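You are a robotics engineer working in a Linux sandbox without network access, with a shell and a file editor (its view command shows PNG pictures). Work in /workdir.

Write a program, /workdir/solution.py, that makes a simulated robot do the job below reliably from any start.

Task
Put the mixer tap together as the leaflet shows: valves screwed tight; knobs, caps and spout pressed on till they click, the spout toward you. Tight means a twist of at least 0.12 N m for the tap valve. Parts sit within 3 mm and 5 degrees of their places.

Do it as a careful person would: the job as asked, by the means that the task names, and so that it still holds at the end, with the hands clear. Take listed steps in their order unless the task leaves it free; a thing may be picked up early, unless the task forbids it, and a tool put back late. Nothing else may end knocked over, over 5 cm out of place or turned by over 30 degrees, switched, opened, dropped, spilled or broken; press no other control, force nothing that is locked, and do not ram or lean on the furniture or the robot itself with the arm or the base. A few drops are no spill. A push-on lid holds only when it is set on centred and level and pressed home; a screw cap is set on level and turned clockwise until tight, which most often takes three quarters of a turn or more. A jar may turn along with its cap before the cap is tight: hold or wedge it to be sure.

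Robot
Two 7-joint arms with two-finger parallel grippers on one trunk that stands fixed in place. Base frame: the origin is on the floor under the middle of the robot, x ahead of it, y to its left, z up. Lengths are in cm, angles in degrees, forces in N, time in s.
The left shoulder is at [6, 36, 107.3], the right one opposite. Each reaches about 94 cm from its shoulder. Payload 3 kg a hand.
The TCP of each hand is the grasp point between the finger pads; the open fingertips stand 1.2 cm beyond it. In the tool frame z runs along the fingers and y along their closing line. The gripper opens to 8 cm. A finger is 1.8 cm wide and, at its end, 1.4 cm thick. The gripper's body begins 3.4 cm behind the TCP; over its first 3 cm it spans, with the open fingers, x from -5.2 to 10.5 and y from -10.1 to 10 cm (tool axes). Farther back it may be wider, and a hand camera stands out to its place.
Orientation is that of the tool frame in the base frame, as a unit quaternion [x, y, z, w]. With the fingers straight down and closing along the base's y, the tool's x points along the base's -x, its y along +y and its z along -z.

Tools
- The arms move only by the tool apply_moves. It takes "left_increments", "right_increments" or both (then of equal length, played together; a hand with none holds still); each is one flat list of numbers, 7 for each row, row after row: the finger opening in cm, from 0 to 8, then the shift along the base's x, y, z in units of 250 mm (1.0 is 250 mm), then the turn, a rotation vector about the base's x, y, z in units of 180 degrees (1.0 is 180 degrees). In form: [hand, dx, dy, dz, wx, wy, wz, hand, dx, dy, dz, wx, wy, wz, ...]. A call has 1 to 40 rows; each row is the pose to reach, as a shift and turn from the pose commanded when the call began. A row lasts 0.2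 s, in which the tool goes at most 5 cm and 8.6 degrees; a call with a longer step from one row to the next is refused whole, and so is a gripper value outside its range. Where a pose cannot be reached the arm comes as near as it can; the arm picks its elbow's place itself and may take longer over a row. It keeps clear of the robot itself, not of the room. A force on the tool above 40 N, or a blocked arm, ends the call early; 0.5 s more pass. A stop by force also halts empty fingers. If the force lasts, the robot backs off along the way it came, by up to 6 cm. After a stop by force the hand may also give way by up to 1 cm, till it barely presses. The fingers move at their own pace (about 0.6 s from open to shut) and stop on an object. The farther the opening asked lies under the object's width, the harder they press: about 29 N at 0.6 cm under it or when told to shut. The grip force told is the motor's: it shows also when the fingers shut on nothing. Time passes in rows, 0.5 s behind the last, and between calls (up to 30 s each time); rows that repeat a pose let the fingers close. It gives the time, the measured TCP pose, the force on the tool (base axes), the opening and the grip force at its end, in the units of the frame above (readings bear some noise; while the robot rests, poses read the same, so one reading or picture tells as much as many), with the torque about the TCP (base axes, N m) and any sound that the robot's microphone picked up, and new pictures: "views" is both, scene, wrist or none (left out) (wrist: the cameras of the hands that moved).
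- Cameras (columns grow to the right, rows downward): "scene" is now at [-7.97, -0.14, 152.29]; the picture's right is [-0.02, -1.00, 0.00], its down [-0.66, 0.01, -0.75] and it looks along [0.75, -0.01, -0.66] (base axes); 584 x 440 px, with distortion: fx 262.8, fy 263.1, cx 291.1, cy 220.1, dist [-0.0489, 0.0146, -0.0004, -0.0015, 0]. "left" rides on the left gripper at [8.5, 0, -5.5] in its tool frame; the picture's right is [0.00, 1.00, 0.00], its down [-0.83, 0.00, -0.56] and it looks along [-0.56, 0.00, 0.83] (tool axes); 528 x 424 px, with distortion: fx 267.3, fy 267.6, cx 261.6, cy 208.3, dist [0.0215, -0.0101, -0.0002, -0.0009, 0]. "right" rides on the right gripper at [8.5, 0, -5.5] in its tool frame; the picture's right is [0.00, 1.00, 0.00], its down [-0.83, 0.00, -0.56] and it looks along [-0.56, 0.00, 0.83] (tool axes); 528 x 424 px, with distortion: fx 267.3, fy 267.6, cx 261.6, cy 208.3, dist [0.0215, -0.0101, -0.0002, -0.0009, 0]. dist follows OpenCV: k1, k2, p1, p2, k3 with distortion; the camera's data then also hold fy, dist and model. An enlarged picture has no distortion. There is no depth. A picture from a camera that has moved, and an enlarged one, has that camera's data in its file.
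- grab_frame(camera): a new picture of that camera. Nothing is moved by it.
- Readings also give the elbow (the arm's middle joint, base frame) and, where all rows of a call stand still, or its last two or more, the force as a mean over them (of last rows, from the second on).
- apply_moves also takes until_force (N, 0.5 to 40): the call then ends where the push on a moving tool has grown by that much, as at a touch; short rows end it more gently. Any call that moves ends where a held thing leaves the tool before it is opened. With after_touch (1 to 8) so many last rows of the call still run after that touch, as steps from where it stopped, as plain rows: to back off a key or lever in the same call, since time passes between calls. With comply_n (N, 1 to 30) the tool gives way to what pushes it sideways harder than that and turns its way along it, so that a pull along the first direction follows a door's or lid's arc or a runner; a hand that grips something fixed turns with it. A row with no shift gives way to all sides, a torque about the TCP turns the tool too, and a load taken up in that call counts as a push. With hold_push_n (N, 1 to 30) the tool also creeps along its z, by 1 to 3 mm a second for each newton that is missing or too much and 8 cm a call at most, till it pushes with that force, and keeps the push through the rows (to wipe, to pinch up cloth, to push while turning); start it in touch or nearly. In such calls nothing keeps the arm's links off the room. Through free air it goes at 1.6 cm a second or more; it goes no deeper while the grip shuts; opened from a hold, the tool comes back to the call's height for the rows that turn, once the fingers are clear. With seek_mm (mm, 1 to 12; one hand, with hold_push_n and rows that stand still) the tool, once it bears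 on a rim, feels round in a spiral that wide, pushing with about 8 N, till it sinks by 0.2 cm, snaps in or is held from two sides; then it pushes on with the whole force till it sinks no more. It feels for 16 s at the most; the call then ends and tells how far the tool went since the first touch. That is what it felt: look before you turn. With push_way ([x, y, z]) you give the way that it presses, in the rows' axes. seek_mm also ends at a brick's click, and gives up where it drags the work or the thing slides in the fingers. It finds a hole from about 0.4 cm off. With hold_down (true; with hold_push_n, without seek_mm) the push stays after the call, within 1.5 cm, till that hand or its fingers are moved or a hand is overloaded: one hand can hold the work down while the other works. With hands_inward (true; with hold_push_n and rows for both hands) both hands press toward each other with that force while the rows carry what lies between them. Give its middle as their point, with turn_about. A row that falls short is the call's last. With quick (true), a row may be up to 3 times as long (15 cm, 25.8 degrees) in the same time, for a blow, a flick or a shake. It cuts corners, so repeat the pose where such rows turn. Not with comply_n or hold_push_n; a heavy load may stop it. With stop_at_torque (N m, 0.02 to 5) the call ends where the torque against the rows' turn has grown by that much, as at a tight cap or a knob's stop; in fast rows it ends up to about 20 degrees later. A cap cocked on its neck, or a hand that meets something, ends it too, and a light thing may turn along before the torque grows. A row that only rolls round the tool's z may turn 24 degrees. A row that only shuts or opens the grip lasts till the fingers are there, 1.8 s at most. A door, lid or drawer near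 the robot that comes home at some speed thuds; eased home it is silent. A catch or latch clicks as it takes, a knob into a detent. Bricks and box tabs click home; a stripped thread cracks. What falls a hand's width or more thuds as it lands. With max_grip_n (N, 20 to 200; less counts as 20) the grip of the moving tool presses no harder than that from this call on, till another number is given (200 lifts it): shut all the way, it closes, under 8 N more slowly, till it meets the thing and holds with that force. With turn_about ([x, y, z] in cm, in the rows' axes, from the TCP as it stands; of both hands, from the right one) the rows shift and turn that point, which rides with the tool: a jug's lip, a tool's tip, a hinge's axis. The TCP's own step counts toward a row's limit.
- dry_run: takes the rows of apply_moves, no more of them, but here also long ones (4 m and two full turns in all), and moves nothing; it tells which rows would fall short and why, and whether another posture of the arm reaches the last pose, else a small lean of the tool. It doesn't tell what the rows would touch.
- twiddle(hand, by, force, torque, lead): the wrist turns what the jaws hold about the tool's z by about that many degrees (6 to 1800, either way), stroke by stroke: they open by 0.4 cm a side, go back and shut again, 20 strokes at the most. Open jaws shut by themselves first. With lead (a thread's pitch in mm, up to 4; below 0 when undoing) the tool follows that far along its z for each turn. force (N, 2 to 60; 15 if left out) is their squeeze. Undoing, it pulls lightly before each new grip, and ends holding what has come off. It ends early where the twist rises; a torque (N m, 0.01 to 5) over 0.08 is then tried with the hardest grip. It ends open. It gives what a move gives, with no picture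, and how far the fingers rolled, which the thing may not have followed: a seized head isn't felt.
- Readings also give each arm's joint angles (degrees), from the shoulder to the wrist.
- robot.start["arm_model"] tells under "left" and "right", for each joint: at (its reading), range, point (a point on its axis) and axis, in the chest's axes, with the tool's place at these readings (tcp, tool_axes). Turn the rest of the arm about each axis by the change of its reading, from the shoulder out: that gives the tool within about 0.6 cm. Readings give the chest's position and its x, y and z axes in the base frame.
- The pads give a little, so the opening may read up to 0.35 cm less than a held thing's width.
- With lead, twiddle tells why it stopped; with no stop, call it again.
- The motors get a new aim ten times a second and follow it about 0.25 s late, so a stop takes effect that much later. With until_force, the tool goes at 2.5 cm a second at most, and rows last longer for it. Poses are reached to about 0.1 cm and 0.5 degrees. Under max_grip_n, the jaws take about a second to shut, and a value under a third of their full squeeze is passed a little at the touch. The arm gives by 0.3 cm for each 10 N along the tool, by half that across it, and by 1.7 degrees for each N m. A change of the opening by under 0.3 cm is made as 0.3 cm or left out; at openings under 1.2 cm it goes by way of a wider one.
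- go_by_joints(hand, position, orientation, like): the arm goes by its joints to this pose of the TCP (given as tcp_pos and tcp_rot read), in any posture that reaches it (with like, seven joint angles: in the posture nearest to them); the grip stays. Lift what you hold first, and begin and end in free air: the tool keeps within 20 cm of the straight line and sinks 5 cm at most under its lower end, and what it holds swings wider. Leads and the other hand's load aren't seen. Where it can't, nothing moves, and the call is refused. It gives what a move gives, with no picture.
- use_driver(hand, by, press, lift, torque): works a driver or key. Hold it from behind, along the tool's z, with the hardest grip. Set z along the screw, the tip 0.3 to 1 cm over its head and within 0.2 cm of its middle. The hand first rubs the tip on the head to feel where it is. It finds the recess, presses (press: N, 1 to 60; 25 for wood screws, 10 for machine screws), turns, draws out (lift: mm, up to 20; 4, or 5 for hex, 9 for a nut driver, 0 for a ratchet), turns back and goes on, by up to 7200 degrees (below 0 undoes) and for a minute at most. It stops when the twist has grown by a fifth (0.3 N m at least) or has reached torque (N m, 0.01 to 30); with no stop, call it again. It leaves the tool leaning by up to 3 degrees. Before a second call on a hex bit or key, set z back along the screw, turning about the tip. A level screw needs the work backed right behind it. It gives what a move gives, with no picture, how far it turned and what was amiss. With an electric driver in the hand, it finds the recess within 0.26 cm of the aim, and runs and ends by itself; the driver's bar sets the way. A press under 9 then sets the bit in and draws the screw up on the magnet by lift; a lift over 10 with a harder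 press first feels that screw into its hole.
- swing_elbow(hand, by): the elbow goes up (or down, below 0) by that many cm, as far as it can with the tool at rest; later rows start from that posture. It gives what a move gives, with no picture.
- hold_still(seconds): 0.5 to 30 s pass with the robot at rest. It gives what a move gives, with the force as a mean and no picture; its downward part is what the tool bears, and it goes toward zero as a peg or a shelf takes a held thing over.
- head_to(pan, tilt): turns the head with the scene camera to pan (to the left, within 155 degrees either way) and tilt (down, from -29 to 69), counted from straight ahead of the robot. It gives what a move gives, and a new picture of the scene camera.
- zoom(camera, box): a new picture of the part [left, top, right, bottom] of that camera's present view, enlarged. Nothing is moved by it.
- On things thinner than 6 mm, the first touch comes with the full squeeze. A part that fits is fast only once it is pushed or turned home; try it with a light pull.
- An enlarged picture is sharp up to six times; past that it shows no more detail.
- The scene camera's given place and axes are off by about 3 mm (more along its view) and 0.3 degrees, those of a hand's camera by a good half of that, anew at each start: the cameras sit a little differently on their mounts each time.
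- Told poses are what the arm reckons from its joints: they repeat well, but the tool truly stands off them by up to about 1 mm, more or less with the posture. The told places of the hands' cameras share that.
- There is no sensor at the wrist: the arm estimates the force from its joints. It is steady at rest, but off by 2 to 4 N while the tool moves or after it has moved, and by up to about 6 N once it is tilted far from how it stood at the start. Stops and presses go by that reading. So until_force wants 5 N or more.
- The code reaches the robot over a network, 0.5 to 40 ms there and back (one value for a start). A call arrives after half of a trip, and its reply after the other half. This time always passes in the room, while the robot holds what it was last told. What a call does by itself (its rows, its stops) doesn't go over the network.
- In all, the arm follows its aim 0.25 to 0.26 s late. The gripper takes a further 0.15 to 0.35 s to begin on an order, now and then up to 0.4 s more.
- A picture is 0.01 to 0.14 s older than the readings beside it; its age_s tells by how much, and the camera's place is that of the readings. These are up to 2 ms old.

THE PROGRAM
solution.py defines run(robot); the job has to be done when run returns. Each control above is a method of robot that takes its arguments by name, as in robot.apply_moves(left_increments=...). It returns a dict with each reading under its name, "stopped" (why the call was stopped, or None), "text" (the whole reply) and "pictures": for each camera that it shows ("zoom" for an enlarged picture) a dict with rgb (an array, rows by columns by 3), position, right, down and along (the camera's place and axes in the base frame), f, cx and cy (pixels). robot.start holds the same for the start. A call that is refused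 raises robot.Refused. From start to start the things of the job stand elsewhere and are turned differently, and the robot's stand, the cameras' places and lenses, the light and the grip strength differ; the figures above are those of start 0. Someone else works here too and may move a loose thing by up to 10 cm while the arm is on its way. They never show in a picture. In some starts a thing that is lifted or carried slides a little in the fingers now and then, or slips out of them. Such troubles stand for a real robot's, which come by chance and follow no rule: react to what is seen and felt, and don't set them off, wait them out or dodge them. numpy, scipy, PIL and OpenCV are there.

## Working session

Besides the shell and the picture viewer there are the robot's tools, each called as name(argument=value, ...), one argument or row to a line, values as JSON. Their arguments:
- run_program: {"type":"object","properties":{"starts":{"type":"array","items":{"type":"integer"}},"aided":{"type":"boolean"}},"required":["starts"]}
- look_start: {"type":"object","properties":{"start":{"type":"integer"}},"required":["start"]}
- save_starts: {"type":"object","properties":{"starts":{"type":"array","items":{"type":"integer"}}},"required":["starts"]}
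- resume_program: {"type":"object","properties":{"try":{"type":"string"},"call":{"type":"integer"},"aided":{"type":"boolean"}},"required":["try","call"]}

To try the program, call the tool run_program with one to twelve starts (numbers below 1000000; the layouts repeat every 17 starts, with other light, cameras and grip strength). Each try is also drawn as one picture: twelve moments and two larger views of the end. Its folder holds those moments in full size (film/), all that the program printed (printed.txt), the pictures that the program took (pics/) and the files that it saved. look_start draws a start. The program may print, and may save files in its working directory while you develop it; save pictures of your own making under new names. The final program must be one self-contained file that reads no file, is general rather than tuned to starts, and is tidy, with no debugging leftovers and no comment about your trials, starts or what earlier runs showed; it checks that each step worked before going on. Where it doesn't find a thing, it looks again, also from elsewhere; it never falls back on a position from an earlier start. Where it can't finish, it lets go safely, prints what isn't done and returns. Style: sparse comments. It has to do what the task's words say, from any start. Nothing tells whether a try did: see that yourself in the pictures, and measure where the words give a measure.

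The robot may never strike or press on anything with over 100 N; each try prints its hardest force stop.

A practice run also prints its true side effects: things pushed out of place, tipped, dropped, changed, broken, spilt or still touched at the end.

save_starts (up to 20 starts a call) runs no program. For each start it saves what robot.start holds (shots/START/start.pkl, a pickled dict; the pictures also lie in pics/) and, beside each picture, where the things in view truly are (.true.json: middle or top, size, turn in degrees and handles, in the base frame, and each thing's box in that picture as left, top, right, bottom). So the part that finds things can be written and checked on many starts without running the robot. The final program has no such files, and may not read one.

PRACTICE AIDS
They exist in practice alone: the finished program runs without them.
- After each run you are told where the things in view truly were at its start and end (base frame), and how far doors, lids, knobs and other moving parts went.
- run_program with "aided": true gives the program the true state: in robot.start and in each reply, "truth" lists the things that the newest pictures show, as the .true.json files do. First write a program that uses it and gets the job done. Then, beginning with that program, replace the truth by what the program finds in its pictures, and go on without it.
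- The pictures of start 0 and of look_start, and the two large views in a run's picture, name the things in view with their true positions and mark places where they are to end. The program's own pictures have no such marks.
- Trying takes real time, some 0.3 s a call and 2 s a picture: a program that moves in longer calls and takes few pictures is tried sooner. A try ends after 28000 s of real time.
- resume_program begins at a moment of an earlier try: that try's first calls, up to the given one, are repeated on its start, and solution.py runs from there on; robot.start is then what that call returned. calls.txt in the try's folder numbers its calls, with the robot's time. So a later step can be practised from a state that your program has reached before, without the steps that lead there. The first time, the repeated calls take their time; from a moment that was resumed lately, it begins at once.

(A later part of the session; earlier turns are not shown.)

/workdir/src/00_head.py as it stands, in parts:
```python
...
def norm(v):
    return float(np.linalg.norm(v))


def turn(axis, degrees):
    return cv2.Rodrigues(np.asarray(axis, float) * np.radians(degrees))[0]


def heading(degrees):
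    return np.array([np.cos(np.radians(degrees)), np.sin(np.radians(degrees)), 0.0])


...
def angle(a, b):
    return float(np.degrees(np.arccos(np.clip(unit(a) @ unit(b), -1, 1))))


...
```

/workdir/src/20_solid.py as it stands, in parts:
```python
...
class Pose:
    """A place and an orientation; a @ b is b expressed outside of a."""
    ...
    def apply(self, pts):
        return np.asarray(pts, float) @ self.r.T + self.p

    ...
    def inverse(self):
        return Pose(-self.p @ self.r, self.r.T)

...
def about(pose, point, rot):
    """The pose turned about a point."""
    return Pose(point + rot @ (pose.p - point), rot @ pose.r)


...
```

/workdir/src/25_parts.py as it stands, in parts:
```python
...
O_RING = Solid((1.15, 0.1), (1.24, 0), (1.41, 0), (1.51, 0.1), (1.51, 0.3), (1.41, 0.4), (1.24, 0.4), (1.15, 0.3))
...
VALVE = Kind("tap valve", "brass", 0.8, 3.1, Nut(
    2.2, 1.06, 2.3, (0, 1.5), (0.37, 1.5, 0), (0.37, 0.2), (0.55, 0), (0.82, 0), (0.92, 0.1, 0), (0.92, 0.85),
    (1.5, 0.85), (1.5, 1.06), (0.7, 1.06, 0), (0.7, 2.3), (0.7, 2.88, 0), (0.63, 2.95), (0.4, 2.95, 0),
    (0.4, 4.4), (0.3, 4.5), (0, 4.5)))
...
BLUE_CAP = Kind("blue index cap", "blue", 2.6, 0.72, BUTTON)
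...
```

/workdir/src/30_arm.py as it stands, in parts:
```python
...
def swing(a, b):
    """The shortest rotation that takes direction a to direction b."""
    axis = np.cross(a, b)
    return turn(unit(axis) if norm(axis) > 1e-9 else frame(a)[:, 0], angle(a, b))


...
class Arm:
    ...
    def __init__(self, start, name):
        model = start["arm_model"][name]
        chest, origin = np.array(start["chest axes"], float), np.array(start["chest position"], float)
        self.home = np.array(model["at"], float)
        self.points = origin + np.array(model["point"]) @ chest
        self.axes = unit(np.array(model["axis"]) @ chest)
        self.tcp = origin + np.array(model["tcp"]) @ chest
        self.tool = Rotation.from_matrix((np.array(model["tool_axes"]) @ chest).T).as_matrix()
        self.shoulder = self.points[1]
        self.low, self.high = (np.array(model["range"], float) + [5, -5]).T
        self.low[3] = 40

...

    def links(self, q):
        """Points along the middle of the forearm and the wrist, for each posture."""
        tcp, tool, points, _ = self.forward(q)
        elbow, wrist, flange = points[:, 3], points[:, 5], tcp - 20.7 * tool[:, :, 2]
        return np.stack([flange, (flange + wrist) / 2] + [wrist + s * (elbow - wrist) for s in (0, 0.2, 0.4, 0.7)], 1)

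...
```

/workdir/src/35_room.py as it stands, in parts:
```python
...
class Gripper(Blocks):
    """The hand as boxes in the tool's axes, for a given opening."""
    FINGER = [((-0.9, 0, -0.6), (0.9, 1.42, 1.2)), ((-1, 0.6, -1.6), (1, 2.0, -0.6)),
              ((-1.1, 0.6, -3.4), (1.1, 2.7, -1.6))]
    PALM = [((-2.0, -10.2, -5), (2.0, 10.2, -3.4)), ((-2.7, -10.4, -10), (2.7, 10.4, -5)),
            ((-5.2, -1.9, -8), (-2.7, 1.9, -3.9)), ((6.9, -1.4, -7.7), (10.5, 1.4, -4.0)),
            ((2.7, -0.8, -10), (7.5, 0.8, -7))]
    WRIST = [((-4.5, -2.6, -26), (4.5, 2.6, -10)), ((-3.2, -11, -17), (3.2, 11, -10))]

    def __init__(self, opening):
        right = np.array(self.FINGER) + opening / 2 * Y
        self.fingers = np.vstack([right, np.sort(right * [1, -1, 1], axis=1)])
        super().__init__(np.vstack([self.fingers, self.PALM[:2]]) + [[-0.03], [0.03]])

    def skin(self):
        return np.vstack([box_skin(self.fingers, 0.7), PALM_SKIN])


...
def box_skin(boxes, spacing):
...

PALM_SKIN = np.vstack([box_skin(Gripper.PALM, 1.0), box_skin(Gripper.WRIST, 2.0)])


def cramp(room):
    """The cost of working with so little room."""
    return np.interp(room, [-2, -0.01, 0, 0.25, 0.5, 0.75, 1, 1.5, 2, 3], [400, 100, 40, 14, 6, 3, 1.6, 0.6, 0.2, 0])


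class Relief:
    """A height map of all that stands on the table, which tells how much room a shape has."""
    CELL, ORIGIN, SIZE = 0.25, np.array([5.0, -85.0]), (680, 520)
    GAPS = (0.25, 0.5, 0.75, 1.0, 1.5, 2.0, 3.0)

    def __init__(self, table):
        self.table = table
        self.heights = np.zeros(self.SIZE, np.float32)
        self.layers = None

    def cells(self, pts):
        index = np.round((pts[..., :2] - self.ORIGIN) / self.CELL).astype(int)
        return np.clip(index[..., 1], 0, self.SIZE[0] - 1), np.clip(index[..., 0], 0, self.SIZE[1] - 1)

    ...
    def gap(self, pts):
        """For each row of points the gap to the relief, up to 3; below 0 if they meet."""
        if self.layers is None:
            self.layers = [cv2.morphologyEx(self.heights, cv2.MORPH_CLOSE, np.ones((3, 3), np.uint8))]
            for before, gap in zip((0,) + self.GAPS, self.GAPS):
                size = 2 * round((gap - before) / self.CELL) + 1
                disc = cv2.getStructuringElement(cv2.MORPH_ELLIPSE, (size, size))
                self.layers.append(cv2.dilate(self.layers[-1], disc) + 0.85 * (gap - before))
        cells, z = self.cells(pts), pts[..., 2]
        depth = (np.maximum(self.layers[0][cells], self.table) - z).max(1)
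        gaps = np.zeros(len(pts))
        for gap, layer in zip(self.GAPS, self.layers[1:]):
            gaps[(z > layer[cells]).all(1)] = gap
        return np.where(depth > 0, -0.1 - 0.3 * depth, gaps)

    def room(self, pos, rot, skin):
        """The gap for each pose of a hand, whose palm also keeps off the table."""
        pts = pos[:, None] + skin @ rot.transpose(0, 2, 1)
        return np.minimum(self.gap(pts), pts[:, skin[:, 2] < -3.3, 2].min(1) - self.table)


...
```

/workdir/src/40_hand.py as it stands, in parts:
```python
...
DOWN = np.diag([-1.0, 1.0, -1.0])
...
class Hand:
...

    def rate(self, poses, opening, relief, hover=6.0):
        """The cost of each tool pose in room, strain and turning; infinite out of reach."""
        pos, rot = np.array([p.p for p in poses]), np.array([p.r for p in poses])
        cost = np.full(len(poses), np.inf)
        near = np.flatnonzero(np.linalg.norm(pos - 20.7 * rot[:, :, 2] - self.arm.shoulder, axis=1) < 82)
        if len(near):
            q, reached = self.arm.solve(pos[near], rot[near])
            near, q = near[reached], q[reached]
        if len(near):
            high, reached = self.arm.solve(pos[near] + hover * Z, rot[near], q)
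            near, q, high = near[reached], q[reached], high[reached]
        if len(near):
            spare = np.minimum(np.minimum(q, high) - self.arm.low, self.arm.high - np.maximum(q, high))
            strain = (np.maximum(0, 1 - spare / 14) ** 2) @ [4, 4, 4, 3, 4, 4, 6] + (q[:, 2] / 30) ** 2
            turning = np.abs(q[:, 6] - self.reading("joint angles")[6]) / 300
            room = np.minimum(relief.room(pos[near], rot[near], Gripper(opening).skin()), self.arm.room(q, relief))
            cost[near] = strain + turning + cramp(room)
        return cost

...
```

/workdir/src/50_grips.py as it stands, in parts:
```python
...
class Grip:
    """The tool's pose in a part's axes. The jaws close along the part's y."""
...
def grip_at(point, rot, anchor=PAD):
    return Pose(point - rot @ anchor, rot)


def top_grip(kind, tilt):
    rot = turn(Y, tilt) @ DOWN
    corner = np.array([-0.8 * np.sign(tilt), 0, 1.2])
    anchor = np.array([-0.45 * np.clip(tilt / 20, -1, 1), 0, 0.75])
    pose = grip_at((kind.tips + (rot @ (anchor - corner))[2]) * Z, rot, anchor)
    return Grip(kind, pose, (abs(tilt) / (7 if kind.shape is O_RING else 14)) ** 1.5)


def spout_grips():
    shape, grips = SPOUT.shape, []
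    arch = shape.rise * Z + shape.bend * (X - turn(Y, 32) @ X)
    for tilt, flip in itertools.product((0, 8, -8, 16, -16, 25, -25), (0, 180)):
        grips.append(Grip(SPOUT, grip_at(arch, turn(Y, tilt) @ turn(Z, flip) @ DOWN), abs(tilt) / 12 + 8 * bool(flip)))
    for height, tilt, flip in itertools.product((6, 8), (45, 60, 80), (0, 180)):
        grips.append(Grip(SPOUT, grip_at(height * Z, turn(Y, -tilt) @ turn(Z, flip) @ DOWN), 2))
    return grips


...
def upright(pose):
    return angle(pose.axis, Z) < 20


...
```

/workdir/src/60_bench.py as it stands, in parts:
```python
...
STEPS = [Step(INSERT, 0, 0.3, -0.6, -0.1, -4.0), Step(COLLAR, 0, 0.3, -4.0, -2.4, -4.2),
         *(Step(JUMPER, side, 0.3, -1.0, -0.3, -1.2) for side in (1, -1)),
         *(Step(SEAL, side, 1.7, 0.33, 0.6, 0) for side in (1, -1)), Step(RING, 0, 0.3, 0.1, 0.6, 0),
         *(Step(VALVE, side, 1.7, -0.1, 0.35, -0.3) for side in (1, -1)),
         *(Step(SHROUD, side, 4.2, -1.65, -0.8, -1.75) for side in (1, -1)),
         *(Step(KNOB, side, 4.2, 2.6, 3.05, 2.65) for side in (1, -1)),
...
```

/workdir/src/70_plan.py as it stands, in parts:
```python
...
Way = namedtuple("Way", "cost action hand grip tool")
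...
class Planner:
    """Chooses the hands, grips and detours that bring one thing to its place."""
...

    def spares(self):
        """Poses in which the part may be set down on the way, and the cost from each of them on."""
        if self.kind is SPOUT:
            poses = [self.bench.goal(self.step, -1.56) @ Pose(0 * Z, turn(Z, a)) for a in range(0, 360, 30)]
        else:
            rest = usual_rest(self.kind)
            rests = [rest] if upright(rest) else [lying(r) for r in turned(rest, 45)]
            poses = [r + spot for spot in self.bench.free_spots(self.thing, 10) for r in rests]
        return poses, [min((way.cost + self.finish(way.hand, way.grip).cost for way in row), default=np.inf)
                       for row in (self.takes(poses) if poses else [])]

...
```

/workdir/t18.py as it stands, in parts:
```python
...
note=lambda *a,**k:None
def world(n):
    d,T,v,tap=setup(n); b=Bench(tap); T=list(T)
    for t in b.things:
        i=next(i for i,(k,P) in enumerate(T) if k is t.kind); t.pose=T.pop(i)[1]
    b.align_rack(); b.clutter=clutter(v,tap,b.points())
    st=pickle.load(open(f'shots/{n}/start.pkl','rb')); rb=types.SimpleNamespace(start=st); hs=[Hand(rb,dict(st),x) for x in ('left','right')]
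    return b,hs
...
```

View /workdir/tmp/a.png

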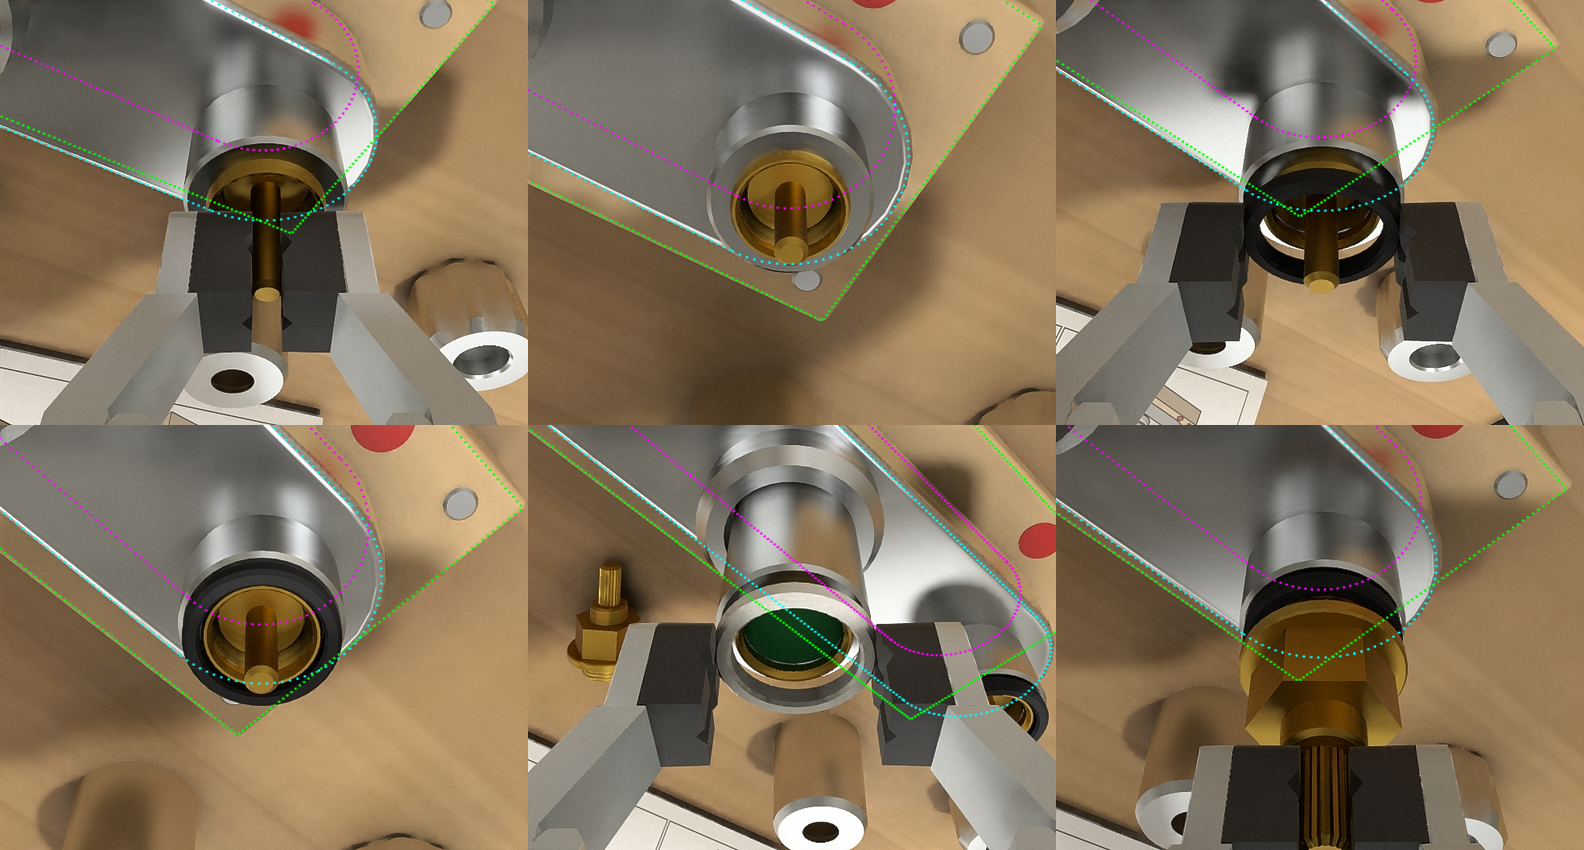

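```bash
cd /workdir && python - <<'E'
s=open('src/35_room.py').read()
s=s.replace("((-5.2, -1.9, -8), (-2.7, 1.9, -3.9))","((-5.2, -1.65, -8.6), (-2.7, 1.65, -3.95))")
s=s.replace('''    CELL, ORIGIN, SIZE = 0.25, np.array([5.0, -85.0]), (680, 520)
    GAPS = (0.25, 0.5, 0.75, 1.0, 1.5, 2.0, 3.0)''','''    CELL, ORIGIN, SIZE = 0.125, np.array([5.0, -85.0]), (1360, 1040)
    GAPS = (0.125, 0.25, 0.375, 0.5, 0.75, 1.0, 1.5, 2.0, 3.0)''')
s=s.replace("cv2.MORPH_CLOSE, np.ones((3, 3), np.uint8))]","cv2.MORPH_CLOSE, np.ones((5, 5), np.uint8))]")
s=s.replace('''        depth = (np.maximum(self.layers[0][cells], self.table) - z).max(1)
        gaps = np.zeros(len(pts))
        for gap, layer in zip(self.GAPS, self.layers[1:]):
            gaps[(z > layer[cells]).all(1)] = gap
        return np.where(depth > 0, -0.1 - 0.3 * depth, gaps)
''','''        depth = np.maximum(np.maximum(self.layers[0][cells], self.table) - z, 0).sum(1)
        gaps = np.where(depth > 0, -0.02 - 0.05 * np.sqrt(depth), 0)
        free = np.flatnonzero(depth == 0)
        for gap, layer in zip(self.GAPS, self.layers[1:]):
            free = free[(z[free] > layer[cells[0][free], cells[1][free]]).all(1)]
            gaps[free] = gap
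        return gaps
''')
s=s.replace("pts[:, skin[:, 2] < -3.3, 2].min(1) - self.table)","np.where(skin[..., 2] < -3.3, pts[..., 2], np.inf).min(1) - self.table)")
s=s.replace('''PALM_SKIN = np.vstack([box_skin(Gripper.PALM, 1.0), box_skin(Gripper.WRIST, 2.0)])
''','''PALM_SKIN = np.vstack([box_skin(Gripper.PALM, 1.0), box_skin(Gripper.WRIST, 2.0)])
FINE_SKIN = np.vstack([box_skin(Gripper(0.01).fingers, 0.5), box_skin(Gripper.PALM, 0.45), box_skin(Gripper.WRIST, 1.5)])
''')
open('src/35_room.py','w').write(s)
s=open('src/30_arm.py').read()
s=s.replace("self.low[3] = 40","self.low[3] = 34")
s=s.replace('''    def links(self, q):''','''    def overreach(self, pos, rot):
        """By how much each pose lies beyond the stretched arm."""
        flange, axis = pos - 20.7 * rot[:, :, 2] - self.shoulder, rot[:, :, 2]
        along = (flange * axis).sum(1)
        return np.hypot(along, np.linalg.norm(flange - along[:, None] * axis, axis=1) - 8.8) - 71.6

    def links(self, q):''')
open('src/30_arm.py','w').write(s)
s=open('src/40_hand.py').read()
s=s.replace("np.flatnonzero(np.linalg.norm(pos - 20.7 * rot[:, :, 2] - self.arm.shoulder, axis=1) < 82)","np.flatnonzero(self.arm.overreach(pos, rot) < 0.5)")
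s=s.replace('''    def rate(self, poses, opening, relief, hover=6.0):
        """The cost of each tool pose in room, strain and turning; infinite out of reach."""''','''    def rate(self, poses, opening, relief, hover=6.0):
        """The cost of each tool pose in room, strain and turning; infinite out of reach."""''')
open('src/40_hand.py','w').write(s)

s=open('src/50_grips.py').read()
old=s[s.index("def top_grip("):s.index("def spout_grips")]
new='''def from_above(tips, tilt):
    """The tool's pose over the origin with the lowest edge of its fingertips at a height."""
    rot = turn(Y, tilt) @ DOWN
    corner = np.array([-0.8 * np.sign(tilt), 0, 1.2])
    anchor = np.array([-0.45 * np.clip(tilt / 20, -1, 1), 0, 0.75])
    return grip_at((tips + (rot @ (anchor - corner))[2]) * Z, rot, anchor)


def top_grip(kind, tilt):
    return Grip(kind, from_above(kind.tips, tilt), (abs(tilt) / (7 if kind.shape is O_RING else 14)) ** 1.5)


'''
s=s.replace(old,new)
open('src/50_grips.py','w').write(s)

s=open('src/70_plan.py').read()
s=s.replace('''    def spares(self):''','''    def awkward(self, hand, tries):
        """Cost, tool pose and opening for rows of heading, tilt, roll, share of side room and of height."""
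        kind, pose = self.kind, self.thing.pose
        skin = pose.apply(kind.skin[::5])
        height = skin[:, 2].max() - self.bench.table
        lowest, highest = (kind.tips, max(kind.tips, height - 0.6)) if upright(pose) else (0.15, 0.3)
        tools, penalties = [], []
        for way, tilt, roll, side, share in tries:
            askew = 90 if abs(pose.axis[2]) > 0.94 else angle(heading(way + 90), pose.axis * [1, 1, 0])
            askew = min(askew, 180 - askew)
            centre = pose.apply(kind.middle if askew < 15 or kind is not VALVE else 1.4 * Z)
            tool = from_above(lowest + share * (highest - lowest), tilt)
            side *= (3.6 - kind.shape.radius) * (height < 1.5 * kind.shape.radius)
            tools.append(Pose([*centre[:2], self.bench.table], turn(Z, way)) @
                         (about(tool, tool.p, turn(X, roll)) + side * Y))
            penalties.append(abs(tilt) / 14 + abs(roll) / 3 + 2.5 * abs(side) + 1.5 * share * (highest - lowest) +
                             np.interp(askew, [10, 16, 44, 52, 90], [6, 200, 200, 5, 0]))
        pos, rot = np.array([t.p for t in tools]), np.array([t.r for t in tools])
        local = (skin - pos[:, None]) @ rot
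        openings = 2 * np.where(np.abs(local[..., 0]) < 1.3, np.abs(local[..., 1]), 0).max(1) + 0.8
        fingers = np.sign(FINE_SKIN) * Y * (np.arange(len(FINE_SKIN)) < FINE_FINGERS)[:, None]
        room = self.here.room(pos, rot, FINE_SKIN + openings[:, None, None] / 2 * fingers)
        beyond = np.maximum(hand.arm.overreach(pos, rot), 0)
        return cramp(room) + penalties + 100 * (beyond + np.maximum(openings - 8, 0)), tools, openings

    def wedged(self, hand):
        """Searches at random for a way to a part that the usual grips can't get at."""
        random, (low, high) = np.random.default_rng(0), np.array([[-20, -50, -12, -1, 0], [380, 50, 12, 1, 1]])
        tries = random.uniform(low, high, (900, 5))
        for spread in (0.1, 0.07, 0.05, 0.03, 0.02, 0.01, 0):
            cost, tools, openings = self.awkward(hand, tries)
            best = np.argsort(cost)[:80]
            if spread < 0.06:
                cost[best] += np.minimum(hand.rate([tools[i] for i in best], 0, Relief(0)), 150)
                best = best[np.argsort(cost[best])]
            tries = np.repeat(tries[best[:20]], 15, axis=0)
            noise = spread * random.normal(size=tries.shape) * (np.arange(len(tries)) % 15 > 0)[:, None]
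            tries = np.clip(tries + noise * (high - low) * [0.5, 1, 2, 2, 2], low, high)
        tool, pose = tools[best[0]], self.thing.pose
        note("wedged", hand.name, cost[best[0]], tries[0], openings[best[0]])
        if upright(pose):
            pose = Pose(pose.p, swing(pose.r[:, 1], tool.r[:, 1]) @ pose.r) if False else pose
        grip = Grip(self.kind, pose.inverse() @ tool, 5)
        grip.wide = openings[best[0]]
        return Way(cost[best[0]] + grip.cost, "pick", hand, grip, tool)

    def spares(self):''')
open('src/70_plan.py','w').write(s)
s=open('src/35_room.py').read()
s=s.replace('''FINE_SKIN = np.vstack([box_skin(Gripper(0.01).fingers, 0.5), box_skin(Gripper.PALM, 0.45), box_skin(Gripper.WRIST, 1.5)])
''','''FINE_SKIN = np.vstack([box_skin(Gripper(0.01).fingers, 0.5), box_skin(Gripper.PALM, 0.45), box_skin(Gripper.WRIST, 1.5)])
FINE_FINGERS = len(box_skin(Gripper(0.01).fingers, 0.5))
''')
open('src/35_room.py','w').write(s)
E
cat > tmp/q.py <<'E'
from t18 import *
import dev; dev.note=lambda *a,**k:print('     ',*a)
print(len(FINE_SKIN))
cases=[(5,(6.9,5.7)),(7,(8.4,-6.3)),(9,(10.2,.8)),(11,(7,.5)),(11,(9.3,-6.3)),(12,(12.8,-7.7)),(0,(-5.9,-9.2)),(1,(10.6,.5)),(2,(-3.2,-17.8)),(3,(13,-18.9)),(4,(-8.2,-2.4)),(5,(-10.5,-7)),(7,(-15,39.5)),(9,(-12,29)),(9,(-7,6)),(10,(12.4,-15.4)),(12,(8.2,31)),(12,(-12.8,-5.9)),(13,(-11.8,-7.1)),(14,(-10.3,-2.5)),(15,(8.5,-5.1)),(15,(-6.8,-7))]
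for n,xy in cases[int(sys.argv[1])::2]:
    b,hs=world(n); t=min(b.things,key=lambda t:norm(b.tap.local(t.middle)[:2]-xy)); print(n,t.kind.name,xy); t0=time.time()
    if t.kind is BLUE_CAP: min(b.things,key=lambda t:norm(b.tap.local(t.middle)[:2]-(7,.5))).pose=None
    p=Planner(b,hs,next(s for s in STEPS if s.kind is t.kind),t)
    for h in hs:
        if norm((t.middle-h.arm.shoulder)[:2])<91: p.wedged(h)
    print('   t',round(time.time()-t0),flush=True)
E
export OMP_NUM_THREADS=1 OPENBLAS_NUM_THREADS=1; (timeout 560 python tmp/q.py 0 > tmp/o1 2>&1 & timeout 560 python tmp/q.py 1 > tmp/o2 2>&1; wait); cat tmp/o1 tmp/o2 | sed 's/\([0-9]\.[0-9][0-9]\)[0-9]*/\1/g'
```

```text
6064
5 tap knob (6.9, 5.7)
      wedged left 9.52 [184.07   8.28   0.08   0.98   0.63] 7.95
      wedged right 294.59 [184.91  42.35  -8.55    0.98   1.   ] 7.41
   t 7
9 tap knob (10.2, 0.8)
      wedged left 136.88 [172.53  40.97  12.     -1.      1.   ] 7.09
      wedged right 9.56 [202.45  24.77  -6.22   0.13    0.99] 5.36
   t 7
11 blue index cap (9.3, -6.3)
      wedged left 71.55 [155.82  30.48   4.66  -1.      0.87] 7.77
      wedged right 36.71 [203.91  29.31  -3.73   0.95   0.48] 7.65
   t 7
0 tap valve (-5.9, -9.2)
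      wedged left 34.23 [  7.64 -13.39  -0.01  -0.22   0.55] 5.58
      wedged right 34.18 [ 10.37 -13.67  -0.12  -0.33   0.42] 5.58
   t 7
2 tap valve (-3.2, -17.8)
      wedged left 4.76 [ 8.24 -2.30  0.00  1.     0.15] 3.81
      wedged right 4.68 [368.93   0.15   0.00  -0.37   0.82] 3.81
   t 10
4 tap valve (-8.2, -2.4)
      wedged left 7.28 [-11.33 -12.39   0.17  -0.43    0.49] 3.88
      wedged right 7.37 [-11.21 -12.86    0.06  -0.34    0.52] 3.88
   t 9
7 tap valve (-15, 39.5)
      wedged left 8.71 [ 57.54 -19.85   0.01  -0.29   0.11] 5.56
   t 5
9 tap valve (-7, 6)
      wedged left 5.56 [ 10.51 -12.81   0.20   0.74   0.19] 3.97
      wedged right 5.43 [ 11.29  -11.58   0.03  -0.74   0.97] 3.97
   t 9
12 tap valve (8.2, 31)
      wedged left 8.05 [252.88  19.81   0.01  -0.80   0.34 ] 5.58
   t 5
13 tap valve (-11.8, -7.1)
      wedged left 5.21 [368.15   -6.67  -0.64    0.27   0.72] 3.94
      wedged right 5.16 [361.26  -3.15  -0.00   0.47   0.27] 3.86
   t 9
15 tap valve (8.5, -5.1)
      wedged left 10.62 [139.97  -1.63   0.11  -0.94   0.87] 5.55
      wedged right 9.57 [135.99   0.06   0.04  -0.62   0.58] 5.58
   t 10
6064
7 washer jumper (8.4, -6.3)
      wedged left 117.43 [145.12  26.12   0.03  -0.99   0.96] 2.45
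      wedged right 24.96 [191.03  18.51 -11.57   0.76   1.   ] 3.93
   t 6
11 valve shroud (7, 0.5)
      wedged left 8.29 [152.12  11.43   3.73  -0.95   1.   ] 5.52
      wedged right 120.25 [208.98  27.90 -11.88  -0.36    1.   ] 6.36
   t 8
12 flow insert (12.8, -7.7)
      wedged left 7.88 [179.69  34.57   2.74    0.19    0.83 ] 2.73
   t 4
1 tap valve (10.6, 0.5)
      wedged left 2.90 [-10.69   6.23   0.06   0.46   0.34] 3.88
      wedged right 7.99 [164.49  18.65  -4.38  -0.78   0.99] 3.90
   t 7
3 tap valve (13, -18.9)
      wedged left 8.54 [242.35  -0.12   1.33  -0.03   0.92] 5.56
      wedged right 8.70 [58.56  1.47 -2.20 -0.28  0.65] 5.59
   t 9
5 tap valve (-10.5, -7)
      wedged left 7.69 [ 8.90  9.46  0.33  -0.44   0.98] 5.56
      wedged right 7.72 [374.02   0.35   0.00  -0.26   0.36] 5.58
   t 10
9 tap valve (-12, 29)
      wedged left 6.04 [289.12   6.47   0.02   0.31   0.   ] 3.86
      wedged right 7.01 [177.60  28.33   0.17   0.01   0.00] 4.39
   t 8
10 tap valve (12.4, -15.4)
      wedged left 7.37 [103.71  28.04  -0.00  -0.16   0.07] 3.80
      wedged right 6.66 [113.33  16.29  -0.17  -0.41    0.09] 3.88
   t 9
12 tap valve (-12.8, -5.9)
      wedged left 5.89 [305.57  -1.72   0.40  -0.98   0.15] 3.85
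      wedged right 6.08 [123.46   7.52  -0.00   0.05   0.   ] 3.83
   t 11
14 tap valve (-10.3, -2.5)
      wedged left 4.43 [-14.49 -11.34  -0.17   0.07   0.48] 3.97
      wedged right 4.58 [344.05  -8.93   -0.11  -0.73    0.49] 3.97
   t 8
15 tap valve (-6.8, -7)
      wedged left 4.69 [323.58 -12.14  -0.18  -0.86   0.08] 3.97
      wedged right 4.84 [324.29 -12.62   0.12   0.02   0.55 ] 3.96
   t 10
```

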